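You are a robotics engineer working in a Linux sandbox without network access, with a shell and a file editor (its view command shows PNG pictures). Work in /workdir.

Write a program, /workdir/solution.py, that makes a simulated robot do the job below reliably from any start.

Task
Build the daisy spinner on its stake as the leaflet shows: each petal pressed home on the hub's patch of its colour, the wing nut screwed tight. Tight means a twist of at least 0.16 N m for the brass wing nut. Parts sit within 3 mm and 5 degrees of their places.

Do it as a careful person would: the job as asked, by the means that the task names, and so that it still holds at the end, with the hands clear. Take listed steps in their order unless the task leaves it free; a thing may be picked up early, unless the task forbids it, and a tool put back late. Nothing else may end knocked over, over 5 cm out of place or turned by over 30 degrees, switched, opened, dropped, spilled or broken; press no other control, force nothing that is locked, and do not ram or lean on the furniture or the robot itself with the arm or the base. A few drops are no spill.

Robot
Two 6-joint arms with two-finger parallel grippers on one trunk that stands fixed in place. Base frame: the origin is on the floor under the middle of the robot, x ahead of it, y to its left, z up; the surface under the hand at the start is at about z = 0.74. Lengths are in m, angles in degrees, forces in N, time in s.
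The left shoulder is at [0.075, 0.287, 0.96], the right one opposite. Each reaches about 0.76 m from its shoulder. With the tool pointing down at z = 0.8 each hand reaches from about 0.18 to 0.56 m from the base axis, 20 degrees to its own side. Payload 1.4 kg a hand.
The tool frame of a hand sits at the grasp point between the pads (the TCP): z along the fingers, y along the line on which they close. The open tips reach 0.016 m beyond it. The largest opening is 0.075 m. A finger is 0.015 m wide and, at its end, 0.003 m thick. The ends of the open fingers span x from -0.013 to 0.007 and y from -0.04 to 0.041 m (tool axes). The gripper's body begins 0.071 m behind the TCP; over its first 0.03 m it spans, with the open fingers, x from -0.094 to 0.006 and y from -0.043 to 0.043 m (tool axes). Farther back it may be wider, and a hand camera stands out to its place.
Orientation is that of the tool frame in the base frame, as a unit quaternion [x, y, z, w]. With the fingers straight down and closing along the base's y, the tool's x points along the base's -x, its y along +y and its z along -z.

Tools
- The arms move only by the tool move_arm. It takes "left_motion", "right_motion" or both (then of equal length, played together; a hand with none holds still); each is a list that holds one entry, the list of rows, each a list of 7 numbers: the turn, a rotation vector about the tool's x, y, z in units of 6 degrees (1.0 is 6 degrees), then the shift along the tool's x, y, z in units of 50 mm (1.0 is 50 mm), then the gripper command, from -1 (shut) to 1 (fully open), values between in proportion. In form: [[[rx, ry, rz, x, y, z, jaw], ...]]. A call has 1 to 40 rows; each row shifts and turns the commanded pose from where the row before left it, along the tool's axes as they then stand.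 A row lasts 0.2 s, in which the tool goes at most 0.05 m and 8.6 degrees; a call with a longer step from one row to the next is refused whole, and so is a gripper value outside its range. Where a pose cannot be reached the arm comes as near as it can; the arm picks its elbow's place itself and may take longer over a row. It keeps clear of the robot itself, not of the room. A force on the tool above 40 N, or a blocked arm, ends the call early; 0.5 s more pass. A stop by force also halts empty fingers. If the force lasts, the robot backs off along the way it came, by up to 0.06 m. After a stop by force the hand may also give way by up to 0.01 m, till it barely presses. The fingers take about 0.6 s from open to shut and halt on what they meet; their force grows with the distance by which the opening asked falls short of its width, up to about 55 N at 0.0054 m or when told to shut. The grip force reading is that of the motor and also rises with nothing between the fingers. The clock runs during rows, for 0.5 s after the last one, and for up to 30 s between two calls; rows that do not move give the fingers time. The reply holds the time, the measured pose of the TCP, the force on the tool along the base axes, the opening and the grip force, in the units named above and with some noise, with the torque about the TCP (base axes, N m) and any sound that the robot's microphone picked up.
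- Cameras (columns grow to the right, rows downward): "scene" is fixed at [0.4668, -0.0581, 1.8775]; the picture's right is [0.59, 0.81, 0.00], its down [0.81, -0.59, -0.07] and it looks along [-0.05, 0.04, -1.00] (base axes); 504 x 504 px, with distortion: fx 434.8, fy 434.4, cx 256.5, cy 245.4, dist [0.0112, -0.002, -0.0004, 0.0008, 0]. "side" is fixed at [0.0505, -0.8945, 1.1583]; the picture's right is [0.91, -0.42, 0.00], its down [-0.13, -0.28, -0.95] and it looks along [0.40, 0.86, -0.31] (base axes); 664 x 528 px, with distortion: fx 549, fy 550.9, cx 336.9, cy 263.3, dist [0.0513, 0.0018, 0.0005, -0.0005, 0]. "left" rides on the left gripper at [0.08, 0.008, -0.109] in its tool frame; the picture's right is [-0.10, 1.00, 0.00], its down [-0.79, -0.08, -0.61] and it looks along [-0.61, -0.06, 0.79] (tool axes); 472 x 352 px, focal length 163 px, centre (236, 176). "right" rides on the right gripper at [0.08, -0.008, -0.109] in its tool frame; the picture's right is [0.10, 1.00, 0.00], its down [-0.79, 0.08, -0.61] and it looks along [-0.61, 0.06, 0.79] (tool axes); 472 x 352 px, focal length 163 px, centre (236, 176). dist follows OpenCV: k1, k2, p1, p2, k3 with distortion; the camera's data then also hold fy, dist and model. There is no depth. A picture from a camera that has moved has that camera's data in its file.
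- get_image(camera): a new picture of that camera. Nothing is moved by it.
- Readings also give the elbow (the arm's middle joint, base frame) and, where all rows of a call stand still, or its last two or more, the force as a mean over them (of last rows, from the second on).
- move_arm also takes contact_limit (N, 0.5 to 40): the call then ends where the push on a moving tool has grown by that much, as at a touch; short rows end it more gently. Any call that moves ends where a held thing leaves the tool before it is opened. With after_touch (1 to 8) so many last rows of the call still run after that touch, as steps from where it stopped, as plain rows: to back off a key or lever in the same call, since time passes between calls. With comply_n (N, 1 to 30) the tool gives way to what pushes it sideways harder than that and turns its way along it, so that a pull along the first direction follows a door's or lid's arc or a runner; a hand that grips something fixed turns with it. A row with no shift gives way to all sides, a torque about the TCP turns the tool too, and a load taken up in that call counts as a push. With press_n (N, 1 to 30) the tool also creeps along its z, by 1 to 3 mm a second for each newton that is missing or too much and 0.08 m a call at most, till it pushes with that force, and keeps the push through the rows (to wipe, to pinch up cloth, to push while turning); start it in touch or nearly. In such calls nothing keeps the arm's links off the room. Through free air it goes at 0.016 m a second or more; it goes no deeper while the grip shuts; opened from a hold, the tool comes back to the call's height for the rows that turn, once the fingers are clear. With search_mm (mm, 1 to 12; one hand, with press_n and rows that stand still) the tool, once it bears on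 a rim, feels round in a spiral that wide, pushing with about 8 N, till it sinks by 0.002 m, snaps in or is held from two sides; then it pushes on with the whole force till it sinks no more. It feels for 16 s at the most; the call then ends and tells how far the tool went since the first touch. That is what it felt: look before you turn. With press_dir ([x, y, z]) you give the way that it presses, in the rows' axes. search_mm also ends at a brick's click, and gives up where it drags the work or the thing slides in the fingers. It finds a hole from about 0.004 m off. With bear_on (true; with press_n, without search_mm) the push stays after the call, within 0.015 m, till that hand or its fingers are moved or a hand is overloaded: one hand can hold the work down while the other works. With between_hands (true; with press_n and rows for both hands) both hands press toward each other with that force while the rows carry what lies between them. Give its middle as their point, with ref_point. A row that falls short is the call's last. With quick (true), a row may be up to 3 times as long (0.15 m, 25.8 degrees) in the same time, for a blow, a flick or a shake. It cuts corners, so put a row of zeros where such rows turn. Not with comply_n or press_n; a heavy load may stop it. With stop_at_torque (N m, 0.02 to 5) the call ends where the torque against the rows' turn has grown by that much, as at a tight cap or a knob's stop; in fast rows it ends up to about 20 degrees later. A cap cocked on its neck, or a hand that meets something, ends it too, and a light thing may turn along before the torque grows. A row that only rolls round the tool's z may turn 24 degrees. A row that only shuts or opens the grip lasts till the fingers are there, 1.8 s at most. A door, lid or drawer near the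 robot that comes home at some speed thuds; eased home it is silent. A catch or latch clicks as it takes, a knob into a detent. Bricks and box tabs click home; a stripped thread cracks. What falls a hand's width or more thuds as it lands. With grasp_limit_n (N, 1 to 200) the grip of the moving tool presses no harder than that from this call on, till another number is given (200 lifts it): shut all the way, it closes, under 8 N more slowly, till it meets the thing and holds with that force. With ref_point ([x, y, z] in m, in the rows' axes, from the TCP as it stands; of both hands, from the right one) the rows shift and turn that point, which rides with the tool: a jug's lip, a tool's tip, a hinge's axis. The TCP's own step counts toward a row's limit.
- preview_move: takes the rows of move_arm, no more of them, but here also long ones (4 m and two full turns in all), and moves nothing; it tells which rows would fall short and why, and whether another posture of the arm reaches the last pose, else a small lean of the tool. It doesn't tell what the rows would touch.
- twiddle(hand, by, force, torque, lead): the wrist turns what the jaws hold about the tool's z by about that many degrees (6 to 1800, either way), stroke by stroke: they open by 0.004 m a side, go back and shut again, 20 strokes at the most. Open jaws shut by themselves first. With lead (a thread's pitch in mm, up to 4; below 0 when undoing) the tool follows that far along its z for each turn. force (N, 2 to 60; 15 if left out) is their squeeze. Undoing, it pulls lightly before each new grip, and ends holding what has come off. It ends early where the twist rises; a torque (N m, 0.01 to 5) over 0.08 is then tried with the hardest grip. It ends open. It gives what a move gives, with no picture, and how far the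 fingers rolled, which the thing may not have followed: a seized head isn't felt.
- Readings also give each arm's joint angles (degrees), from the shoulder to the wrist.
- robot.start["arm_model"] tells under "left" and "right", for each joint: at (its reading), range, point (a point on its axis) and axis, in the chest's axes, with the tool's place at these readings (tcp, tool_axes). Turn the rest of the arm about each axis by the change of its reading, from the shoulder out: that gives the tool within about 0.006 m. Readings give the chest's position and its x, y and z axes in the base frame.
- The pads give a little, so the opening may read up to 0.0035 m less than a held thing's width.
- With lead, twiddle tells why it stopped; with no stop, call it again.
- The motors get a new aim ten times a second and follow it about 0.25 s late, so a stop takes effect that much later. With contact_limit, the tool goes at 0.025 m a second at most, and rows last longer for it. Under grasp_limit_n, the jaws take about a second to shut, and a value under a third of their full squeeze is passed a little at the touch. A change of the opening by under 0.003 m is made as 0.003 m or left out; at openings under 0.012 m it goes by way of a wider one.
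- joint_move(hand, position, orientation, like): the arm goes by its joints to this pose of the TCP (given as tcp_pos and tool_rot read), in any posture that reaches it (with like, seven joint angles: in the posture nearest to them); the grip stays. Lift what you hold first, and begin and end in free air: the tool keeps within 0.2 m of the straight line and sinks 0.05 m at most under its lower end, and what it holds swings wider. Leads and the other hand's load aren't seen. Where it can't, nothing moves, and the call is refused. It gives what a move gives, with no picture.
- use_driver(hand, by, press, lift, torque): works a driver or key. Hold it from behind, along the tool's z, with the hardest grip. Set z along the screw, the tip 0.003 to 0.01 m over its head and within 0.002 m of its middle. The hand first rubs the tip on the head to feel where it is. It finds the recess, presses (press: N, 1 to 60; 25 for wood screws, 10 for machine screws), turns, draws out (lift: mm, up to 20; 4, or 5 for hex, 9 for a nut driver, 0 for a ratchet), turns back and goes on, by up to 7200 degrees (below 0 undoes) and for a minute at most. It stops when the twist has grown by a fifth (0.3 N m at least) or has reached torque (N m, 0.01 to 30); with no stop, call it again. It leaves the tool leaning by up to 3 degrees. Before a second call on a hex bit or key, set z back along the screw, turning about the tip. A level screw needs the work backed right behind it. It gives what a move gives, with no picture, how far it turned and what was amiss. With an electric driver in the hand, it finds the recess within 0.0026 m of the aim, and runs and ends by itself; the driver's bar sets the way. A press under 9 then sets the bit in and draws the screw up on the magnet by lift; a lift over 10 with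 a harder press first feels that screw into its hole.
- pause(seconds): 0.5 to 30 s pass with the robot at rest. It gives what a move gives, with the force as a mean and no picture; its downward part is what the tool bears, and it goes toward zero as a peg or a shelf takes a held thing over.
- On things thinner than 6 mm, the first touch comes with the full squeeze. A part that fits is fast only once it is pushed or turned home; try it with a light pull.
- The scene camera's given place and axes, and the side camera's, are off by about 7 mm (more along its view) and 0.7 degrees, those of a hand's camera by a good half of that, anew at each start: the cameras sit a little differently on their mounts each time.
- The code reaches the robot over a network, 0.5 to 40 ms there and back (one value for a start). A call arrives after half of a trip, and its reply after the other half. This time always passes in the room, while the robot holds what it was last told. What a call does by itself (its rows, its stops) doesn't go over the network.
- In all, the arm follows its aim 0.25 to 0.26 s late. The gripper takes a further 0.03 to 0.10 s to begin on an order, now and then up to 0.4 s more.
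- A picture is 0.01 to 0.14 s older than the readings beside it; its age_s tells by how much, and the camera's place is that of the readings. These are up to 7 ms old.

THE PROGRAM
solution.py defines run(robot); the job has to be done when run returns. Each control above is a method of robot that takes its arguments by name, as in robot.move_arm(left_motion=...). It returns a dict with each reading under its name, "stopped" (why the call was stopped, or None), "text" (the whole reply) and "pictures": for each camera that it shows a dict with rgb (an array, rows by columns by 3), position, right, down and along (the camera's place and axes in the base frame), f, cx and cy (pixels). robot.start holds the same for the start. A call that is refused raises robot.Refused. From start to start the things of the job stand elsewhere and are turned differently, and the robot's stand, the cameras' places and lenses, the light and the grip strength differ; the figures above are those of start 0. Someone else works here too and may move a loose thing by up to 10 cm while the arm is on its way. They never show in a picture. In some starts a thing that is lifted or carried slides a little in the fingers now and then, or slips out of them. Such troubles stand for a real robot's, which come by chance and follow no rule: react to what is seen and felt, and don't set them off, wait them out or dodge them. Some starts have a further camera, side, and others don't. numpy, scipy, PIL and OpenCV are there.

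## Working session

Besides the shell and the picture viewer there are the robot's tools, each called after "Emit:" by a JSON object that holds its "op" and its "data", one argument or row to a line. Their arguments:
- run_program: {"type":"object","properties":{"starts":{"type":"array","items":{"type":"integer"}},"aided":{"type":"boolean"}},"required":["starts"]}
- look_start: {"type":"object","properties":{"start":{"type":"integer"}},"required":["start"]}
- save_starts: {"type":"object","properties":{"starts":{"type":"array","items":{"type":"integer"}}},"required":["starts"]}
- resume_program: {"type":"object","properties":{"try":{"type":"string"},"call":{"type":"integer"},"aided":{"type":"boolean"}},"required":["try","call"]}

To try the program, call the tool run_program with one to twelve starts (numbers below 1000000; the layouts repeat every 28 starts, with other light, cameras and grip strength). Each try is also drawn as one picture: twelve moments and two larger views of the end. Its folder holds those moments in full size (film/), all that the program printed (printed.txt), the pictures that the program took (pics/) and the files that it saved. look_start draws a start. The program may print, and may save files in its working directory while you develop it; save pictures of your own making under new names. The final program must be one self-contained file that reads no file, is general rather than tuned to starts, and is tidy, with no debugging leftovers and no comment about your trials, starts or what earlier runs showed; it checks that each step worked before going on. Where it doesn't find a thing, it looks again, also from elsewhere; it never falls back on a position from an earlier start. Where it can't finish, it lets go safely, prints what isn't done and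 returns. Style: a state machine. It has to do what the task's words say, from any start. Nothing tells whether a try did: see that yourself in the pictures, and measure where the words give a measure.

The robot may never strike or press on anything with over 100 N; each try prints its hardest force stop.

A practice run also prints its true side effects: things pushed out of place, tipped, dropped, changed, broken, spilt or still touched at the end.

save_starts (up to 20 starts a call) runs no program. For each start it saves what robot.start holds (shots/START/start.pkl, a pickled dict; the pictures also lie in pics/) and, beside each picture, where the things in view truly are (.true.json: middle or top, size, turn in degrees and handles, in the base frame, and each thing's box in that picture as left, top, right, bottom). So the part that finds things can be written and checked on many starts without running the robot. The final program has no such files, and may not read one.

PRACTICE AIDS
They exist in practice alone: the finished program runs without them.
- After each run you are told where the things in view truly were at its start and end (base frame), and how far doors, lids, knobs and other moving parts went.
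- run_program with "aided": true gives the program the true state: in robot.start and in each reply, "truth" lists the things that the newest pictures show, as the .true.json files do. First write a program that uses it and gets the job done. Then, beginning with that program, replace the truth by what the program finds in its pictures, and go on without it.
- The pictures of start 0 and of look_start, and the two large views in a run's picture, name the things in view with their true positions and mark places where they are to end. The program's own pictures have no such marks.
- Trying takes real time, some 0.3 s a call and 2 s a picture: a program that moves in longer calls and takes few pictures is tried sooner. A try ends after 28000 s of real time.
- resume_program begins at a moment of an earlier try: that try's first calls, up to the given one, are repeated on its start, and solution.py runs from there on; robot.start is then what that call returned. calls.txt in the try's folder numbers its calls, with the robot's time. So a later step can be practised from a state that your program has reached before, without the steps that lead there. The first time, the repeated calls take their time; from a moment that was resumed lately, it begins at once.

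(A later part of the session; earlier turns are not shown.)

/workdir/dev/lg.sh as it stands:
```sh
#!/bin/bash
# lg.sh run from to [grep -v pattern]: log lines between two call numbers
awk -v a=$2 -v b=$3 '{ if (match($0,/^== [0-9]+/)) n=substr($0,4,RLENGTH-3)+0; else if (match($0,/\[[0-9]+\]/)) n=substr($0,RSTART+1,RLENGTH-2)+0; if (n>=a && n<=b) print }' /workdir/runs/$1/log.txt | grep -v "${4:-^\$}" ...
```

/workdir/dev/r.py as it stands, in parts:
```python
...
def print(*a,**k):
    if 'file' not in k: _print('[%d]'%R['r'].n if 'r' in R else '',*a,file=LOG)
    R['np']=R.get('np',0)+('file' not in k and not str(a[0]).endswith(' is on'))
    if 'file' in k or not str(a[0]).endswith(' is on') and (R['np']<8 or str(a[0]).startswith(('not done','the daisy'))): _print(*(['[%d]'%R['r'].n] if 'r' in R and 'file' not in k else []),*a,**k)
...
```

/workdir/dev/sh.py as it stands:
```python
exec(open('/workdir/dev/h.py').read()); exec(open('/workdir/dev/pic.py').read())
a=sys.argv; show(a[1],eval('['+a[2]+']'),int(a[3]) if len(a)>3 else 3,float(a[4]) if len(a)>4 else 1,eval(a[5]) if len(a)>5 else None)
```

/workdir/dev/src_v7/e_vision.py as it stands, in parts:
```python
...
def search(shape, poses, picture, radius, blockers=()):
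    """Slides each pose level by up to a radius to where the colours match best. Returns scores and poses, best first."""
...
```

```bash
cd /workdir; W=150 dev/lg.sh 060_start86 690 746 "best_"; echo ------; W=150 dev/lg.sh 060_start110 895 931 "best_"
```

```text
 [690] sight nut [33.6 11.5 89.7 303.9 -124.9 746.8] -> [33.7 11.9 89.9 303.9 -124.5 746.5] 
 [691] down miss [2. -1.6 7.8] F[3. -5. 9.]
 [692] sight nut [33.7 11.9 89.9 303.9 -124.5 746.5] -> [33.6 11.9 89.6 303.7 -124.5 746.2] 
 [693] grip 0 20 -> None w44.1
 [695] check_hold -> 0.8462 chg [-2.4 -1.9 -1.5 1.1 -0.8 0.4] plan [-2.4 -1.9 -1.5 1.1 -4.7 -2. ] w44.1
== 695 t921 cpu112 carry nut right
 [698] check_hold -> 0.7641 chg [0. -0.8 -0.8 0.1 0.4 -0.1] plan [-2.4 -2.7 -2.3 1.3 -4.3 -2.1] w44.1
 [698] bare -> True 
 [700] down miss [1.6 5. 7.9] F[-0. -0. 2.]
 [701] grip 0.0537 -> None w53.8
== 702 t946 cpu124 choose nut right
== 702 t946 cpu124 study nut right
 [710] update nut -> 0.7566 [168.7 0. 0. 291.6 233.2 740. ]
== 710 t960 cpu125 decide nut left
== 710 t960 cpu125 take nut left
 [713] sight nut [168.7 0. 0. 291.6 233.2 740. ] -> [169.7 0.2 -1. 290.4 234.5 741.3] 
 [715] sight nut [169.7 0.2 -1. 290.4 234.5 741.3] -> [169.1 0.1 0.1 290.3 234. 741.5] 
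 [716] down miss [-1.5 0.7 0.6] F[0. 0. 1.]
 [717] sight nut [169.1 0.1 0.1 290.3 234. 741.5] -> [168.6 0.5 0.4 290.4 233.7 741.2] 
 [718] grip 0 30 -> None w16.0
 [720] check_hold -> 0.7305 chg [-0.1 -0.1 0.4 -0.2 0.2 0.2] plan [-0.1 -0.1 0.4 -1.9 0.2 -0.6] w16.0
== 720 t970 cpu126 carry nut left
== 720 t970 cpu126 build_on_axle nut left
 [723] check_hold -> 0.6325 chg [-0.4 -0.1 -1. 0.1 0. -0.2] plan [-0.5 -0.2 -0.6 -1.8 0.2 -0.8] w16.0
 [723] track -> 0.8686 [-4.6 -0.3 -0.1 494.6 5.1 776.5]
 [729] settle x4 miss [0.1 -0.8 -1.1] F[2. -0. -0.]
 [730] down miss [3.2 0.8 9.3] F[-2. -1. 4.]
 [730] hop 0.094 0.0797 (0,5.5) -> 0.08897 
 [731] down miss [-1.2 2. -1. ] F[-1. -0. -0.]
 [735] settle x4 miss [-0.1 -0.1 0.2] F[-2. 1. -1.]
 [736] down miss [0.2 0.7 3.5] F[-1. -1. 3.]
 [736] hop 0.094 0.0797 -> 0.08323 
[736] the nut is on
 [737] grip 0.025 -> None w25.0
== 738 t995 cpu126 choose nut left
== 738 t995 cpu126 run_nut nut left
[740] run_nut: the right arm cannot take that posture
== 740 t1002 cpu126 recover nut right
== 740 t1002 cpu126 calibrate nut right
== 740 t1002 cpu126 search nut right
 [743] update first rack -> 0.894 [-92.1 0. 0. 544. -231.2 740. ]
 [743] update second rack -> 0.9081 [90.4 0. 0. 555.5 257.5 740. ]
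== 743 t1003 cpu126 choose nut None
== 743 t1003 cpu126 run_nut nut None
[743] run_nut: the right arm cannot take that posture
== 743 t1003 cpu127 recover nut right
== 743 t1003 cpu127 calibrate nut right
== 743 t1003 cpu127 search nut right
 [746] update first rack -> 0.8913 [-92.1 0. 0. 544. -231.2 740. ]
 [746] update second rack -> 0.9071 [90.4 0. 0. 555.5 257.5 740. ]
== 746 t1004 cpu127 choose nut None
== 746 t1004 cpu127 run_nut nut None
[746] run_nut: the right arm cannot take that posture
== 746 t1004 cpu127 recover nut right
== 746 t1004 cpu127 calibrate nut right
== 746 t1004 cpu127 search nut right
------
 [896] sight nut [-90.4 0. 0. 341.8 -113.2 740. ] -> [-90.9 -4.7 -0.2 342.4 -113.4 740.2] 
 [898] sight nut [-90.9 -4.7 -0.2 342.4 -113.4 740.2] -> [-91. 1. -0.6 342.1 -110.1 738.1] 
 [899] down miss [-1.5 -0.8 -0. ] F[1. 0. 0.]
 [900] sight nut [-91. 1. -0.6 342.1 -110.1 738.1] -> [-90.9 0.9 -0.9 341.8 -113.3 739.8] 
 [901] down miss [0.1 -0.6 1.2] F[0. 1. -0.]
 [902] sight nut [-90.9 0.9 -0.9 341.8 -113.3 739.8] -> [-90.8 1. -1. 341.7 -111.8 739.5] 
 [903] grip 0 30 -> None w15.9
 [905] check_hold -> 0.7379 chg [-0.5 0.8 -0.1 -0.1 -0.1 -0.3] plan [-0.5 0.8 -0.1 -2.2 -0.1 -1.7] w15.9
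== 905 t1133 cpu108 carry nut right
== 905 t1133 cpu108 build_on_axle nut right
 [908] check_hold -> 0.6947 chg [0.3 -0.3 0.3 -0.1 -0.1 -0.1] plan [-0.2 0.5 0.2 -2.4 -0.2 -1.8] w15.9
 [911] check_hold -> 0.7023 chg [0.4 -0. 1.3 0. 0.5 -0.2] plan [0.2 0.4 1.5 -2.4 0.3 -2. ] w15.9
 [911] track -> 0.6885 [-3.7 -0. 1.2 536.4 52.3 777.9]
 [917] settle x4 miss [-0.8 0.1 -0.5] F[1. 1. 0.]
 [918] down miss [2.6 2.2 7.9] F[0. -0. 4.]
 [918] hop 0.094 0.0797 (0,5.5) -> 0.08764 
 [919] down miss [-1. -0.8 -5. ] F[0. -0. -1.]
 [923] settle x4 miss [0.8 -0.6 0.4] F[0. 0. 0.]
 [924] down miss [-0.8 0.3 1.9] F[0. -0. 2.]
 [924] hop 0.094 0.0797 -> 0.08159 
[924] the nut is on
 [925] grip 0.025 -> None w25.1
== 926 t1156 cpu109 choose nut right
== 926 t1156 cpu109 run_nut nut right
[928] run_nut: the left arm cannot take that posture
== 928 t1162 cpu109 recover nut left
== 928 t1162 cpu109 calibrate nut left
== 928 t1162 cpu109 search nut left
 [931] update first rack -> 0.8827 [-92.5 0. 0. 501.9 -211.7 740. ]
 [931] update second rack -> 0.8884 [108.9 0. 0. 564.8 238. 740. ]
== 931 t1163 cpu109 choose nut None
== 931 t1163 cpu109 run_nut nut None
[931] run_nut: the left arm cannot take that posture
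== 931 t1163 cpu109 recover nut left
== 931 t1163 cpu109 calibrate nut left
== 931 t1163 cpu109 search nut left
```

```bash
cd /workdir; for s in 88 116 91 92 93 95 98 102 110 86; do echo "$s: $(grep SEAT runs/060_start$s/log.txt | sed -E 's/ +/ /g; s/\[ /[/' | awk '{printf "%s %s | ", substr($2,1,1), $5}')  $(grep SUM runs/060_start$s/log.txt| cut -c5-)"; done; n=$(grep -n "build_petal orange" runs/060_start110/log.txt | tail -1 | cut -d: -f1); sed -n "$n,+32p" runs/060_start110/log.txt | sed -E 's/ +/ /g' | cut -c1-150
```

```text
88: y -0.4 | o 0.2 | r -0.7 | p -1.3 | b 0.3 | g -0.2 |   y -1/1/0/-1 o -1/-1/0/0 r 0/-2/0/-1 p -1/-1/0/-2 b -1/-1/0/0 g 0/-0/0/0 nutz 0
116: y 0.3 | o 1.4 | r 0.3 | p 0.5 | b 0.3 | g -0.4 |   y -0/1/0/0 o -1/-1/0/1 r 0/-0/0/0 p -2/1/0/0 b -1/-1/0/0 g 0/-1/0/0 nutz 0
91: y 0. | o -1. | r 0.3 | p 0. | b -0.2 | g 1.5 |   y -1/2/0/0 o -1/-2/1/-1 r -0/-1/1/0 p -1/-0/0/-1 b -0/-2/0/0 g 0/1/0/1 nutz 0
92: y 0.9 | o -0.1 | r -1.1 | p 0.3 | b -1.4 | g 0.3 |   y -1/2/0/0 o -1/-2/0/0 r -0/-2/0/-1 p -0/2/0/0 b -1/-3/0/-2 g -1/-1/0/0 nutz 0
93: y 0.9 | o 1. | r -0.3 | p -0.9 | b -0.5 | g 0.3 |   y -0/3/0/1 o -1/0/0/1 r -1/-0/0/0 p -1/1/0/-1 b -0/-3/0/-1 g 1/1/0/1 nutz 0
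95: y 1.1 | o 0.4 | r -0.2 | p 0.3 | b 2.3 | g -1.2 |   y -1/3/0/1 o -1/0/0/1 r -0/1/0/0 p -1/2/0/1 b -1/1/0/3 g 1/-1/0/-1 nutz 0
98: y 0.9 | o -0. | r -0.4 | p -1.1 | b 1.4 | g 0.3 |   y -1/2/0/1 o -1/-1/0/0 r -0/-0/0/0 p -0/-0/0/-1 b -0/0/0/2 g -0/1/0/0 nutz 0
102: y 0.2 | o 0.3 | r 0.5 | p 0.8 | b 0.2 | g -0.2 |   y -1/1/0/0 o -1/-2/0/0 r 1/1/-1/0 p 0/2/0/1 b -2/-1/0/0 g -0/-0/1/0 nutz 0
110: y -0.8 | o -4.2 | r -0. | p -0.5 | b -0.4 | g -1.2 |   y -1/1/0/-1 o -2/-5/0/-5 r 0/-0/0/0 p -1/-0/0/-1 b -1/-3/0/-1 g 0/-1/0/-2 nutz 6
86: y 1.5 | o -1.1 | r 1.1 | p 0.5 | b 1. | g -1. |   y -1/3/0/1 o -1/-2/0/-1 r 0/-0/0/1 p -0/1/0/0 b -1/-1/1/1 g 0/-0/0/-1 nutz 6
== 302 t403 cpu39 build_petal orange left
 [305] check_hold -> 0.7483 chg [ 0.2 0.4 -0.1 0.1 0.1 0.3] plan [ 1.5 -1.9 -0.1 -0.1 0.3 1.8] w13.5
 [308] check_hold -> 0.7693 chg [ 0.3 -0.1 0. 0.1 0.1 -0.1] plan [ 1.8 -2. -0.1 0.1 0.3 1.7] w13.5
 [308] track -> 0.573 [114.5 -2.6 -1.9 539.9 54.8 775.6]
 [312] check_hold -> 0.7792 chg [-0.2 -0. 0.1 0. -0.1 0.1] plan [ 1.6 -2. -0. 0.1 0.2 1.9] w13.5
 [312] track -> 0.6813 [115.2 -1.9 -1.9 538.5 56.2 776.2]
 [312] sight_seat -> [175.1 0.7 -2.6 509.3 58.1 787.6] rel [-0.7 -0.3 -0.6 -2.2 1.9 13. ]
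 [315] settle x3 miss [ 0.5 -0.3 -0.2] F[ 0. -0. -0.]
 [316] down miss [ 2.6 -1.1 10.1] F[-0. 0. 4.]
 [318] check_hold -> 0.7913 chg [-0. -0.1 0. 0.1 0. -0. ] plan [ 1.6 -2.1 -0. 0.1 0.2 1.9] w13.5
 [318] track -> 0.6961 [113.2 -0.8 -2. 538.5 55.5 776.7]
 [318] sight_seat -> [173.1 1.4 -1.7 509.3 58.6 787.8] rel [-1.3 -1.2 2. 0.8 -0.6 11.1]
 [320] settle x2 miss [-0.1 0.3 0.2] F[ 1. -0. -1.]
 [321] down miss [ 1.4 -0.1 8.9] F[-2. 0. 3.]
 [323] check_hold -> 0.7761 chg [ 0. -0. -0. 0. 0. 0.] plan [ 1.7 -2.2 -0. 0.2 0.2 1.9] w13.5
 [323] track -> 0.663 [112.6 -0.4 -2. 538. 54.3 776.4]
 [323] sight_seat -> [172.6 1.5 -1.4 508.8 57.8 787.4] rel [-0.5 -0.6 0.5 1.5 -1.8 9.6]
 [327] settle x4 miss [-0.1 0.4 -0.3] F[-1. -1. 0.]
 [328] down miss [ 2.2 -0.6 10.2] F[-1. 1. 6.]
 [330] check_hold -> 0.7771 chg [-0.1 0.1 0. 0. -0.1 -0. ] plan [ 1.6 -2.1 0. 0.2 0.2 1.9] w13.5
 [330] track -> 0.6848 [112.9 -0.4 -2. 538.3 55.3 776.7]
 [330] sight_seat -> [172.9 1.5 -1.4 509. 58.7 787.7] rel [-0.2 -0.1 -0.3 0.8 0.8 9.1]
 [334] settle x4 miss [ 0.9 -0.7 1.3] F[-1. 1. -0.]
 [335] down miss [ 0.9 -1.3 9.6] F[-2. -0. 6.]
 [337] check_hold -> 0.7633 chg [-0.1 0.1 -0. -0. -0. 0. ] plan [ 1.4 -2.1 -0. 0.2 0.2 1.9] w13.5
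 [337] track -> 0.6833 [112.4 -0.3 -2.1 538. 54.4 776.8]
 [337] sight_seat -> [172.4 1.6 -1.3 508.8 58. 787.8] rel [-0.1 -0.2 0.2 0.7 1.2 9.2]
 [338] settle x1 miss [-0.2 -0.4 -0.3] F[ 2. -2. 1.]
 [339] down miss [ 1.5 -0.5 9.8] F[-1. 0. 4.]
 [341] check_hold -> 0.7736 chg [-0.2 0. -0. -0.1 0. -0.1] plan [ 1.2 -2.1 -0. 0.1 0.2 1.8] w13.5
 [341] track -> 0.6638 [112.3 0. -2.2 538.4 54.1 777.6]
 [341] sight_seat -> [172.3 1.9 -1.1 509.2 57.8 788.4] rel [-0.2 -0.2 0.2 -0. -0.1 11.6]
 [345] settle x4 miss [-0.9 1. -0.7] F[ 1. -1. -0.]
```

```bash
cd /workdir; W=150 dev/lg.sh 060_start110 345 400 "check_hold\|best_" | head -50; cat src/j_spinner.py; cat dev/pegs.py; python3 dev/pegs.py 060 | tail -30
```

```text
 [345] settle x4 miss [-0.9 1. -0.7] F[1. -1. -0.]
 [346] down miss [1.1 -0.9 9.1] F[-1. 0. 4.]
 [348] track -> 0.6577 [112.1 -0.1 -1.9 537.4 54.2 776.8]
 [348] sight_seat -> [172.1 1.6 -1. 508.2 58. 787.8] rel [0. -0.1 0.2 0.9 0.2 9.1]
 [352] settle x4 miss [0.7 -0.2 1.4] F[0. 1. 1.]
 [353] down miss [2.1 -0.8 3.9] F[1. -0. 0.]
 ! [355] None snap ['heard: snap']
 [356] track -> 0.6535 [115.6 1. -2.6 537.5 55.6 776.8]
 [356] sight_seat -> [175.7 2.8 -0.4 507.9 57.8 787.2] rel [-0.3 1. -3.6 -1. -0. 0.2]
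[358] the orange is on
 [359] grip 0.0218 -> None w21.3
 SEAT orange [-0.2 -0.4 -4.2 -0.5 0. 0.2]
 [362] track -> 0.7014 [115.5 0.5 -2.2 536.2 54. 776.7]
== 362 t458 cpu41 choose orange left
== 362 t458 cpu41 turn_hub orange left
 [365] track -> 0.7027 [115.5 0.9 -2.2 537. 53.2 776.5]
 [368] settle x1 miss [0.4 -0.1 0.4] F[1. -0. -0.]
 [369] down miss [-0.6 2. -0.9] F[-0. -0. 1.]
 [371] down miss [-0.5 -2.2 -0.1] F[0. 0. 0.]
 [373] track -> 0.7451 [174.7 -0.1 -2.5 535.3 54.3 776.9]
== 373 t471 cpu41 choose orange left
== 373 t471 cpu41 study red left
 [381] update red -> 0.8965 [130.7 7.8 -21.6 491.7 -150.8 749.8] rib -2.0
 [381] update first rack -> 0.8816 [-92.2 0. 0. 501.9 -214.4 740. ]
 [381] update nut -> 0.8355 [52.6 0.7 90. 355.5 -195.3 748.4]
== 381 t485 cpu43 decide red right
== 381 t485 cpu43 take red right
 [384] sight red [130.7 7.8 -21.6 491.7 -150.8 749.8] -> [130.1 8.5 -21.4 491.7 -151.9 750.9] 
 [386] sight red [130.1 8.5 -21.4 491.7 -151.9 750.9] -> [130.2 8.6 -21.6 491.5 -151.5 751. ] 
 [387] down miss [-1.1 -0.1 -0.5] F[0. -0. 0.]
 [388] sight red [130.2 8.6 -21.6 491.5 -151.5 751. ] -> [130.2 8.8 -22.2 491.6 -151.3 750.9] 
 [389] grip 0 200 -> None w13.5
== 391 t495 cpu43 carry red right
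== 391 t495 cpu43 build_petal red right
 [397] track -> 0.6893 [175.1 -0.8 -1.3 536.1 53.3 777.4]
# -------------------------------------------------------------- the spinner

ORDER = ('hub', 'yellow', 'orange', 'red', 'purple', 'blue', 'green', 'centre', 'nut')
# Heights over the table: the parts' undersides as they are put on, the axle's shoulder, its end, and the tight nut's foot.
LEVELS = {'hub': 0.036, 'centre': 0.060, 'nut': 0.0837}
SHOULDER, AXLE_END, NUT_HOME = 0.076, 0.089, 0.076
THREAD_PITCH = 0.00125


def mounting(name):
    """A built part's pose in the hub's frame."""
    if name in PATCHES:
        return turn(Z, PATCHES[name] * DEG) @ shift(0.0291, 0, 0.0118)
    return shift(z=LEVELS[name] - LEVELS['hub'])


@functools.lru_cache(2)
def rotor_shape(names):
    shape = Shape()
    for name in names:
        shape.add(SHAPES[name], mounting(name))
    return shape.done(3)


class Spinner:
    """The stake and what has been built on it."""

    def __init__(self, scene):
        self.scene, self.places, self.built = scene, scene.places, []

    @property
    def due(self):
        return next((name for name in ORDER if name not in self.built), None)

    @property
    def loose(self):
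        return [name for name in LOOSE if name not in self.built]

    @property
    def rotor(self):
        return tuple(name for name in self.built if name != 'nut')

    def axle(self, level):
        """The point of the axle at a height, as it was last seen."""
        if not self.built:
            return apply(self.places['stake'], level * Z)
        name = 'centre' if 'centre' in self.built else 'hub'
        return apply(self.places[name], 0.012 * Z) + (level - LEVELS[name] - 0.012) * Z

    def hub_for(self, colour):
        """The hub's pose with a colour's patch over the shaft, where the stake can bear a push."""
        yaw = heading(self.places['stake'][:3, 0]) + (180 - PATCHES[colour]) * DEG
        return pose(rot(Z * yaw), self.axle(LEVELS['hub']))

    def turn_needed(self, colour):
        return wrap(heading(self.hub_for(colour)[:3, 0]) - heading(self.places['hub'][:3, 0]))

    def goals(self, name):
        """The poses in which a part may be built in, each with a cost."""
        if name in PATCHES:
            return [((self.places['hub'] if name == self.due else self.hub_for(name)) @ mounting(name), 0.0)]
        first = self.hub_for(ORDER[1]) @ mounting(name)
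        return [(first @ turn(Z, yaw * DEG), 2.0 * (name == 'hub' and yaw > 0)) for yaw in range(0, 360, 15)]

    def outlook(self, name):
        """The fixed things and the spinner, as they will be when a part is due."""
        places = self.scene.without(*self.loose)
        if name in ('centre', 'nut') and name != self.due:
            places['rotor'] = shift(z=-0.008) @ places['stake']
        elif name != self.due:
            places['hub'] = self.hub_for(name)
        return places

    def put_hub(self, T):
        for name in self.rotor:
            self.places[name] = T @ mounting(name)

    def spin_seen(self, picture, fronts):
        """How far the hub has turned from its last pose, by where its colours show."""
        yaws, scores = np.radians(np.arange(-180, 180, 3)), 0
        turns = np.array([self.places['hub'] @ turn(Z, yaw) for yaw in yaws])
        for colour in PATCHES:
            along = [(x, y, 0.008) for x in (15, 30, 55, 75, 95) for y in (-3, 3)] if colour in self.built else \
                [(x, y, 0.0) for x in (-10, 0, 10) for y in (-5, 5)]
            points = apply(mounting(colour), np.array(along) * (MM, MM, 1))
            points = (points @ turns[:, :3, :3].transpose(0, 2, 1) + turns[:, None, :3, 3]).reshape(-1, 3)
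            shares = sample(picture.share(colour), picture.project(points)[None])[0]
            scores = scores + np.where(picture.shows(points, fronts), shares, 0.3).reshape(len(yaws), -1).mean(1)
        return yaws[np.argmax(ndimage.gaussian_filter1d(scores, 1.5, mode='wrap') - 0.05 * abs(yaws))]

    def track_stake(self, pictures):
        """Fits the cradle to some pictures, and then the stake that lies loose in it."""
        T = self.places['stake']
        T = (search(SHAPES[STAND], [T], pictures[0], 0.015) or [(0, T)])[0][1]
        T = fit(SHAPES[STAND], T, pictures, leeway(1, 2, 6, 4), COARSE)[0]
        cradle = fit(SHAPES['cradle'], T, pictures, leeway(1, 2, 6, 4), FINE, [(SHAPES['stake'], T)])[0]
        score = np.mean([likeness(SHAPES['cradle'], cradle, picture, [(SHAPES['stake'], cradle)])[0] for picture in pictures])
        if score < 0.3:
            raise Setback('the cradle was not seen where it should be')
        self.places['cradle'] = cradle
        self.places['stake'] = fit(SHAPES['stake'], cradle, pictures, leeway(0.3, 0.5, 2, 0.3), (FINE[0], *FINE),
                                   [(SHAPES['cradle'], cradle)])[0]
        return score

    def track(self, pictures, fronts=(), anew=True):
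        """Fits the stake, or what is built on it, to some pictures."""
        if not self.built:
            return self.track_stake(pictures)
        fronts, name, T = list(fronts), 'centre' if 'centre' in self.built else 'hub', self.places['hub']
        if anew:
            shape, T = rotor_shape(self.rotor), T @ turn(Z, self.spin_seen(pictures[0], fronts))
            T = (search(shape, [T], pictures[0], 0.02, fronts) or [(0, T)])[0][1]
            T = fit(shape, frame(Z, T[:3, 0], T[:3, 3]), pictures, leeway(1.5, 5, 8, 3), COARSE[1:], fronts)[0]
        fronts += [(SHAPES[other], T @ mounting(other)) for other in self.rotor if other != name]
        known = leeway(1.5, 3, 3, 2.5) if anew else leeway(1, 2, 2, 1)
        T = fit(SHAPES[name], T @ mounting(name), pictures, known, (FINE[0], *FINE), fronts)[0]
        score = np.mean([likeness(SHAPES[name], T, picture, fronts)[0] for picture in pictures])
        if score < 0.3:
            raise Setback(f'the {name} was not seen where it should be')
        self.put_hub(T @ inv(mounting(name)))
        return score
"""statistics of the tries to bring a petal over its pegs"""
import glob,re,sys,numpy as np,collections
rows=[]; first=collections.Counter(); tried=collections.Counter()
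for f in sorted(sum((glob.glob(f'/workdir/runs/{p}_*/log.txt') for p in sys.argv[1:]),[])):
    inb=False
    for l in open(f):
        if l.startswith('=='):
            inb='build_petal' in l; k=0; s=None
        elif inb and 'settle' in l: s=[float(v) for v in re.search(r'miss \[(.*?)\]',l).group(1).split()]
        elif inb and 'down miss' in l and s is not None:
            d=[float(v) for v in re.search(r'miss \[(.*?)\]',l).group(1).split()]
            ok=d[2]<5.5; rows.append((k,ok,*s,*d)); tried[k]+=1; first[k]+=ok; k+=1; s=None
print({k:(first[k],tried[k]) for k in sorted(tried)})
a=np.array(rows)
for name,m in (('ok',a[:,1]>0),('fail',a[:,1]==0)):
    b=a[m&(a[:,0]==0)]; print(name,len(b),'settle',b[:,2:5].mean(0).round(2),b[:,2:5].std(0).round(2),'down',b[:,5:].mean(0).round(2),b[:,5:].std(0).round(2))
b=a[a[:,0]==0]
for lo,hi in ((0,.4),(.4,.7),(.7,1),(1,1.4),(1.4,9)):
    r=np.hypot(b[:,2],b[:,3]); m=(r>=lo)&(r<hi); r2=np.hypot(b[:,5],b[:,6]); m2=(r2>=lo)&(r2<hi)
    print(lo,hi,'by settle',int(b[m,1].sum()),m.sum(),'by down',int(b[m2,1].sum()),m2.sum())
print(np.histogram(a[:,7],np.arange(0,12))[0])
{0: (37, 61), 1: (14, 24), 2: (5, 10), 3: (0, 5), 4: (2, 5), 5: (1, 3), 6: (1, 2), 7: (1, 1)}
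ok 37 settle [-0.27  0.1  -0.18] [0.76 0.63 0.85] down [ 0.57 -0.17  2.3 ] [0.58 0.86 0.72]
fail 24 settle [-0.07  0.11 -0.22] [0.57 0.69 0.71] down [ 1.18 -0.49  8.41] [1.26 1.19 0.81]
0 0.4 by settle 10 16 by down 6 7
0.4 0.7 by settle 9 18 by down 8 11
0.7 1 by settle 8 11 by down 6 8
1 1.4 by settle 5 10 by down 9 14
1.4 9 by settle 5 6 by down 8 21
[ 1 20 29 10  1  0  1 14 18 11  6]
```

```bash
cd /workdir; cat > dev/skew.py <<'E'
"""skew of the petals as they snapped, by how many looks came before the snap"""
import glob,re,sys,numpy as np,collections
rows=[]
for f in sorted(sum((glob.glob(f'/workdir/runs/{p}_*/log.txt') for p in sys.argv[1:]),[])):
    L=open(f).read().split('\n'); looks=[]; snapat=None; last=0
    for l in L:
        n=re.search(r'\[(\d+)\]',l); n=int(n.group(1)) if n else None
        if 'down miss' in l or l.startswith('== ') and 'build_petal' in l: looks=[]; snapat=None if 'down miss' not in l or snapat is None or snapat[0]<n else snapat; last=n or last; dz=float(re.search(r'miss \[(.*?)\]',l).group(1).split()[2]) if 'miss' in l else 0
        elif 'snap' in l and l.strip().startswith('!'): snapat=(n,len(looks))
        elif 'sight_seat' in l: looks.append([float(v) for v in re.search(r'rel \[(.*?)\]',l).group(1).split()])
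        elif 'SEAT' in l:
            v=[float(v) for v in re.search(r'\[(.*?)\]',l).group(1).split()]
            rows.append((f.split('/')[3],l.split()[1],v[2],snapat and snapat[0]-last,[x[2] for x in looks],[x[5] for x in looks],dz))
a=np.array([r[2] for r in rows]); print(len(a),'std',a.std().round(2),'>2',(abs(a)>2).sum(),'>3',(abs(a)>3).sum())
for r in rows:
    if abs(r[2])>2.2: print(r)
g=collections.defaultdict(list)
for r in rows: g[min(r[3] or 0,3)].append(r[2])
for k in sorted(g): print('snap at call',k,len(g[k]),np.std(g[k]).round(2))
f=np.array([r[4][0] for r in rows if r[4]]); print('first look skew std',f.std().round(2),np.histogram(abs(f),[0,1.2,2,3,4,9])[0], 'height',np.percentile([r[5][0] for r in rows if r[5]],[5,25,50,75,95]))
print('looks',collections.Counter(len(r[4]) for r in rows))
E
python3 dev/skew.py 04? 050 060
```

```text
231 std 1.07 >2 11 >3 3
('042_start15', 'yellow', 2.7, 1, [], [], 2.4)
('042_start7', 'yellow', -4.3, 1, [], [], 1.5)
('042_start7', 'purple', 2.8, 1, [], [], 1.1)
('042_start7', 'blue', 3.2, 2, [], [], -0.3)
('045_start15', 'green', 2.9, 1, [1.7], [-0.0], 4.6)
('045_start24', 'yellow', 2.5, 1, [2.4], [0.2], 1.8)
('048_start24', 'blue', 2.4, 8, [1.4, 1.2], [1.6, 1.7], 1.7)
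('060_start110', 'orange', -4.2, 2, [-3.6], [0.2], 3.9)
('060_start95', 'blue', 2.3, 2, [1.8], [-1.2], 4.3)
snap at call 0 2 0.55
snap at call 1 48 1.4
snap at call 2 17 1.69
snap at call 3 164 0.85
first look skew std 0.98 [148  28   8   2   0] height [-0.075  0.8    1.2    1.5    1.9  ]
looks Counter({1: 161, 0: 45, 2: 16, 3: 6, 5: 3})
```

```bash
cd /workdir; W=170 dev/lg.sh 060_start102 50 260 "rack\|recover\|calibrate\|search\|choose\|best_slide" | grep -v "update [a-mo-z]" | uniq | sed -E 's/check_hold \(.*\) ->/check_hold ->/' | head -90
```

```text
== 50 t80 cpu9 study nut aside right
 [56] update nut -> 0.8279 [-9.4 -0.1 90. 404.2 -45.9 748.4]
== 56 t89 cpu10 decide nut aside right
 [56] best_take [-9.4 -0.1 90. 404.2 -45.9 748.4] True -> (8.295,right,G(p-0 [-0. -3. 13.] o58),[-9.4 0. 90. 404.2 -45.9 748.4]) 
== 56 t89 cpu17 take nut aside right
 [59] sight nut [-9.4 -0.1 90. 404.2 -45.9 748.4] -> [-9.3 -0.2 90.1 401.6 -41.5 747.2] 
 [61] sight nut [-9.3 -0.2 90.1 401.6 -41.5 747.2] -> [-9.9 -0.3 89.6 401.5 -43.2 748.2] 
 [62] down miss [-0.2 -0.6 5. ] F[-1. -3. 5.]
 [63] sight nut [-9.9 -0.3 89.6 401.5 -43.2 748.2] -> [-10.1 -0.1 90.9 401.9 -40.8 747.7] 
 [64] down miss [-0.8 -1.5 5.9] F[-3. -3. 8.]
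 [65] sight nut [-10.1 -0.1 90.9 401.9 -40.8 747.7] -> [-11.1 -0.2 90.9 401.9 -41.5 747.8] 
 [66] grip 0 20 -> None w45.0
 ! [67] stopped in row 6 (right hand): the held thing left the tool; the commanded pose is now the measured one None []
[67] take: the right arm was stopped in row 6 (right hand): the held thing left the tool; the commanded pose is now the measured one
 [71] update nut -> 0.8476 [5.9 -2.5 90. 396.9 -59.7 748.4]
== 71 t118 cpu20 study nut aside None
 [77] update nut -> 0.8309 [6.1 -14.8 90. 396.6 -60.7 748.4]
== 77 t129 cpu21 decide nut aside right
 [77] best_take [6.1 -14.8 90. 396.6 -60.7 748.4] True -> (8.81,right,G(p-0 [-0. -5. 16.] o58),[6.1 -0. 90. 396.6 -60.7 748.4]) 
== 77 t129 cpu30 take nut aside right
 [80] sight nut [6.1 -14.8 90. 396.6 -60.7 748.4] -> [7.7 -14.3 88.7 393.2 -61.1 746.7] 
 [82] sight nut [7.7 -14.3 88.7 393.2 -61.1 746.7] -> [7.2 -13.9 89.1 393.2 -61.3 745.6] 
 [83] down miss [-2.8 -0.3 7.6] F[-3. -3. 6.]
 [84] sight nut [7.2 -13.9 89.1 393.2 -61.3 745.6] -> [7.3 -13.6 91.1 392.5 -60.8 745.1] 
 [85] down miss [-2.8 -0.4 8.6] F[-4. -5. 8.]
 [86] sight nut [7.3 -13.6 91.1 392.5 -60.8 745.1] -> [7.4 -14.2 89.3 392.1 -60.2 744.2] 
 [87] down miss [-2.4 -0.9 8.9] F[-2. -4. 9.]
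 [88] sight nut [7.4 -14.2 89.3 392.1 -60.2 744.2] -> [6.8 -13.8 90.9 391.7 -59.5 745.2] 
[88] take: the fingers did not get down beside the nut
 [92] update nut -> 0.8399 [8.7 -17.9 90. 396.4 -59.7 748.5]
== 92 t158 cpu33 study nut aside None
 [98] update nut -> 0.83 [6.4 -15.9 90. 397.1 -60.2 748.4]
== 98 t170 cpu34 decide nut aside right
 [98] best_take [6.4 -15.9 90. 397.1 -60.2 748.4] True -> (10.94,right,G(p-0 [-0. -3. 13.] o58),[6.4 -0. 90. 397.1 -60.2 748.4]) 
== 98 t170 cpu42 take nut aside right
 [101] sight nut [6.4 -15.9 90. 397.1 -60.2 748.4] -> [6.4 -16. 90.1 393.7 -58.3 747.5] 
 [103] sight nut [6.4 -16. 90.1 393.7 -58.3 747.5] -> [6.2 -15.9 89.8 393.7 -60. 748.6] 
 [104] down miss [-1.4 0.4 4.4] F[-2. -2. 5.]
 [105] sight nut [6.2 -15.9 89.8 393.7 -60. 748.6] -> [7. -15.7 90.7 392.3 -54.9 746.9] 
 [106] down miss [0.1 -4.1 6.7] F[-5. -4. 7.]
 [107] sight nut [7. -15.7 90.7 392.3 -54.9 746.9] -> [6.2 -16. 90.7 392.5 -56.1 747.2] 
 [108] down miss [-0.1 -2.5 6.5] F[-2. -5. 10.]
 [109] sight nut [6.2 -16. 90.7 392.5 -56.1 747.2] -> [5.8 -16.1 90.5 392.7 -56.3 747.4] 
 [110] grip 0 20 -> None w43.4
 ! [111] stopped in row 4 (right hand): the held thing left the tool; the commanded pose is now the measured one None []
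[111] take: the right arm was stopped in row 4 (right hand): the held thing left the tool; the commanded pose is now the measured one
 [115] update nut -> 0.8455 [1.7 -4. 90. 396.4 -60. 748.4]
== 115 t199 cpu44 study nut aside None
 [121] update nut -> 0.8317 [4.3 -13.3 90. 393.8 -61. 748.4]
== 121 t210 cpu45 decide nut aside right
 [121] best_take [4.3 -13.3 90. 393.8 -61. 748.4] True -> (16.02,right,G(p-0 [-0. -5. 16.] o58),[4.3 -0. 90. 393.8 -61. 748.4]) 
== 121 t210 cpu55 take nut aside right
 [124] sight nut [4.3 -13.3 90. 393.8 -61. 748.4] -> [5.2 -13.8 89.9 391.6 -61.4 745.7] 
 [126] sight nut [5.2 -13.8 89.9 391.6 -61.4 745.7] -> [5.2 -13. 90.8 391.4 -61.7 744.9] 
 [127] down miss [-0.8 -0.6 8.8] F[-3. -2. 6.]
 [128] sight nut [5.2 -13. 90.8 391.4 -61.7 744.9] -> [5.4 -12.7 89.2 390.9 -61.7 744.5] 
 [129] down miss [-0.5 0. 8.7] F[-1. -2. 8.]
 [130] sight nut [5.4 -12.7 89.2 390.9 -61.7 744.5] -> [5.2 -12.9 89.3 390.5 -61.3 743.6] 
 [131] down miss [-0.3 -0.5 9.4] F[-1. -3. 9.]
 [132] sight nut [5.2 -12.9 89.3 390.5 -61.3 743.6] -> [4.9 -13.1 91.6 390.3 -60.8 744.4] 
[132] take: the fingers did not get down beside the nut
 [136] update nut -> 0.8697 [4.6 -15.3 90. 395.6 -60.1 748.4]
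== 136 t238 cpu58 study nut aside None
 [142] update nut -> 0.8338 [4.6 -15.7 90. 394.2 -60.8 748.4]
== 142 t250 cpu59 decide nut aside right
 [142] best_take [4.6 -15.7 90. 394.2 -60.8 748.4] True -> (16.08,right,G(p-0 [-0. -4. 14.] o58),[4.6 -0. 90. 394.2 -60.8 748.4]) 
== 142 t250 cpu70 take nut aside right
 [145] sight nut [4.6 -15.7 90. 394.2 -60.8 748.4] -> [5.7 -15.6 89.6 392.1 -59.4 746.8] 
 [147] sight nut [5.7 -15.6 89.6 392.1 -59.4 746.8] -> [3.8 -15.5 88.4 392.3 -60. 747.5] 
 [148] down miss [-0.6 1.1 5.1] F[-1. -2. 7.]
 [149] sight nut [3.8 -15.5 88.4 392.3 -60. 747.5] -> [4.5 -15.8 90.4 391.2 -56.9 746.2] 
 [150] down miss [0.2 -1.7 7. ] F[-2. -3. 6.]
 [151] sight nut [4.5 -15.8 90.4 391.2 -56.9 746.2] -> [4. -15.7 90.5 391.3 -58.2 747. ] 
 [152] grip 0 20 -> None w43.7
 ! [153] stopped in row 4 (right hand): the held thing left the tool; the commanded pose is now the measured one None []
[153] take: the right arm was stopped in row 4 (right hand): the held thing left the tool; the commanded pose is now the measured one
 [157] update nut -> 0.8626 [-3.1 -2.1 90. 393.3 -59.8 748.4]
== 157 t281 cpu74 study nut aside None
 [163] update nut -> 0.8137 [-2.3 -11.6 90. 392.2 -60.3 748.4]
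== 163 t293 cpu74 decide nut aside right
 [163] best_take [-2.3 -11.6 90. 392.2 -60.3 748.4] True -> (16.65,right,G(p-0 [-0. -5. 18.] o58),[-2.3 0. 90. 392.2 -60.3 748.4]) 
== 163 t293 cpu84 take nut aside right
 [166] sight nut [-2.3 -11.6 90. 392.2 -60.3 748.4] -> [-1. -12.8 90.5 388.4 -63.3 746.3] 
 [168] sight nut [-1. -12.8 90.5 388.4 -63.3 746.3] -> [-0.5 -15.4 90.1 388.5 -63.2 748.2] 
 [169] down miss [-0.1 1.1 6.9] F[0. 0. 4.]
 [170] sight nut [-0.5 -15.4 90.1 388.5 -63.2 748.2] -> [-0.1 -15.1 91.6 388.3 -62.5 746.8] 
 [171] down miss [0.5 1.1 8.8] F[-1. 1. 4.]
 [172] sight nut [-0.1 -15.1 91.6 388.3 -62.5 746.8] -> [-0.7 -14.8 92.1 388.6 -62.5 746.6] 
 [173] down miss [0.4 0.3 9.1] F[0. 1. 6.]
 [174] sight nut [-0.7 -14.8 92.1 388.6 -62.5 746.6] -> [-1.4 -14. 91.4 389.2 -63. 746.3] 
```

```bash
cd /workdir; sed -n '/^def nut_shape/,/^$/p' src/d_things.py; python3 dev/sh.py 060_start102 61,63,65,82,84,88,105,109 4 2.2 "(150,110,330,260)"; W=170 dev/lg.sh 060_start102 174 480 | grep "take nut\|best_take\|take:\|grip 0 \|slide\|carry" | sed -E 's/True -> //' | cut -c1-150 | head -50
```

```text
def nut_shape():
    """The origin is in the middle of its foot, z is its axis and the wings stand out along x."""
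    shape = Shape().drum(8.45, 0, 14, 20, paint='brass')
    wing = np.array([(7.5, 3.1), (15.05, 2.2), (19.9, 8.2), (22.7, 20.2), (18.8, 24.6), (12.7, 21.2), (7.5, 12.2)])
    for side in (-1, 1):
        shape.loft(*[np.column_stack([side * wing[:, 0], np.full(len(wing), y), wing[:, 1]]) for y in (-1.6, 1.6)],
                   paint='brass')
    return shape.done(1.2)

[174] take: the fingers did not get down beside the nut
 [184] best_take [-1.1 -15.4 90. 392. -60.1 748.4] (16.8,left,G(p-0 [-0. -5. 20.] o58),[-1.1 0. 90. 392. -60.1 748.4]) 
== 184 t334 cpu98 take nut aside right
 [194] grip 0 20 -> None w44.2
[195] take: the left arm was stopped in row 4 (left hand): the held thing left the tool; the commanded pose is now the measured one
 [205] best_take [-6.4 -11.2 90. 393.4 -62. 748.4] (18.93,right,G(p-0 [-0. -3. 13.] o58),[-6.4 0. 90. 393.4 -62. 748.4]) 
 [205] best_slide [-6.4 -11.2 90. 393.4 -62. 748.4] -> (5.007,left,.,[0. 0. 0. 14.1 14.1 0. ],None) 
 [205] best_take [-6.4 -11.2 90. 407.6 -47.9 748.4] (18.59,left,G(p-0 [-0. -3. 21.] o58),[-6.4 0. 90. 407.6 -47.9 748.4]) 
== 205 t384 cpu114 take nut aside right
 [217] grip 0 20 -> None w42.4
[218] take: the right arm was stopped in row 4 (right hand): the held thing left the tool; the commanded pose is now the measured one
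 [228] best_take [-8.7 -13.5 90. 393.5 -60.2 748.4] (18.97,left,G(p-0 [-0. -3. 21.] o58),[-8.7 0. 90. 393.5 -60.2 748.4]) 
 [228] best_slide [-8.7 -13.5 90. 393.5 -60.2 748.4] -> (4.992,left,.,[0. 0. 0. 14.1 14.1 0. ],None) 
 [228] best_take [-8.7 -13.5 90. 407.6 -46. 748.4] (18.49,left,G(p-0 [-0. -3. 21.] o58),[-8.7 0. 90. 407.6 -46. 748.4]) 
== 228 t429 cpu131 take nut aside right
 [238] grip 0 20 -> None w43.9
[239] take: the left arm was stopped in row 4 (left hand): the held thing left the tool; the commanded pose is now the measured one
 [249] best_take [-25.3 -14.4 90. 393.3 -58.3 748.4] (14.27,right,G(p-0 [-0. -2. 13.] o58),[-25.3 0. 90. 393.3 -58.3 748.4]) 
== 249 t483 cpu146 take nut aside right
 [261] grip 0 20 -> None w41.9
[262] take: the right arm was stopped in row 3 (right hand): the held thing left the tool; the commanded pose is now the measured one
 [272] best_take [-28.7 -11.6 90. 389.3 -56.2 748.4] (17.07,left,G(p-0 [-0. -6. 17.] o58),[-28.7 0. 90. 389.3 -56.2 748.4]) 
== 272 t527 cpu162 take nut aside right
 [282] grip 0 20 -> None w44.2
== 284 t558 cpu162 carry nut aside left
 [297] best_take [120.8 0. -13. 495.6 90.9 741.6] (8.815,left,G(p-24 [23. 0. 6.] o28),[120.8 0. -7. 495.1 90.6 741.4]) 
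 [305] grip 0 200 -> None w13.3
== 307 t598 cpu177 carry purple aside left
 [322] best_take [126.3 0. -13. 585.3 -167. 741.6] (8.28,right,G(p-12 [0. 0. 5.] o28),[126.3 0. -13. 585.3 -167. 741.6]) 
 [330] grip 0 200 -> None w13.5
== 332 t640 cpu183 carry blue aside right
 [347] best_take [-153.8 0. 0. 299.9 160.9 740. ] False -> (0.7799,left,G(p-12 [-1. -0. 17.] o31),[-153.8 0. 0. 299.9 160.9 740. ]) 
 [355] grip 0 30 -> None w22.1
== 357 t682 cpu188 carry hub left
 [383] best_take [-35. 0. -13. 265.6 -128.2 741.6] False -> (3.361,right,G(p-24 [0. 0. 6.] o28),[-35. 0. -13. 265.6 -128.2 741.6]) 
 [391] grip 0 200 -> None w13.3
== 393 t735 cpu190 carry yellow right
 [436] best_take [-110. -8.1 -66.8 574.2 366.8 742.3] False -> (10.88,left,G(p-24 [0. 0. 6.] o28),[-110. -8.1 0. 579. 364.5 738.8]) 
 [444] grip 0 200 -> None w11.2
== 446 t796 cpu194 carry orange left
 [461] best_take [115.1 0. -13. 298.9 -225.1 741.6] False -> (2.142,right,G(p-24 [0. 0. 6.] o28),[115.1 0. -7. 298.4 -225.3 741.4]) 
 [469] grip 0 200 -> None w13.5
== 471 t836 cpu198 carry orange right
```

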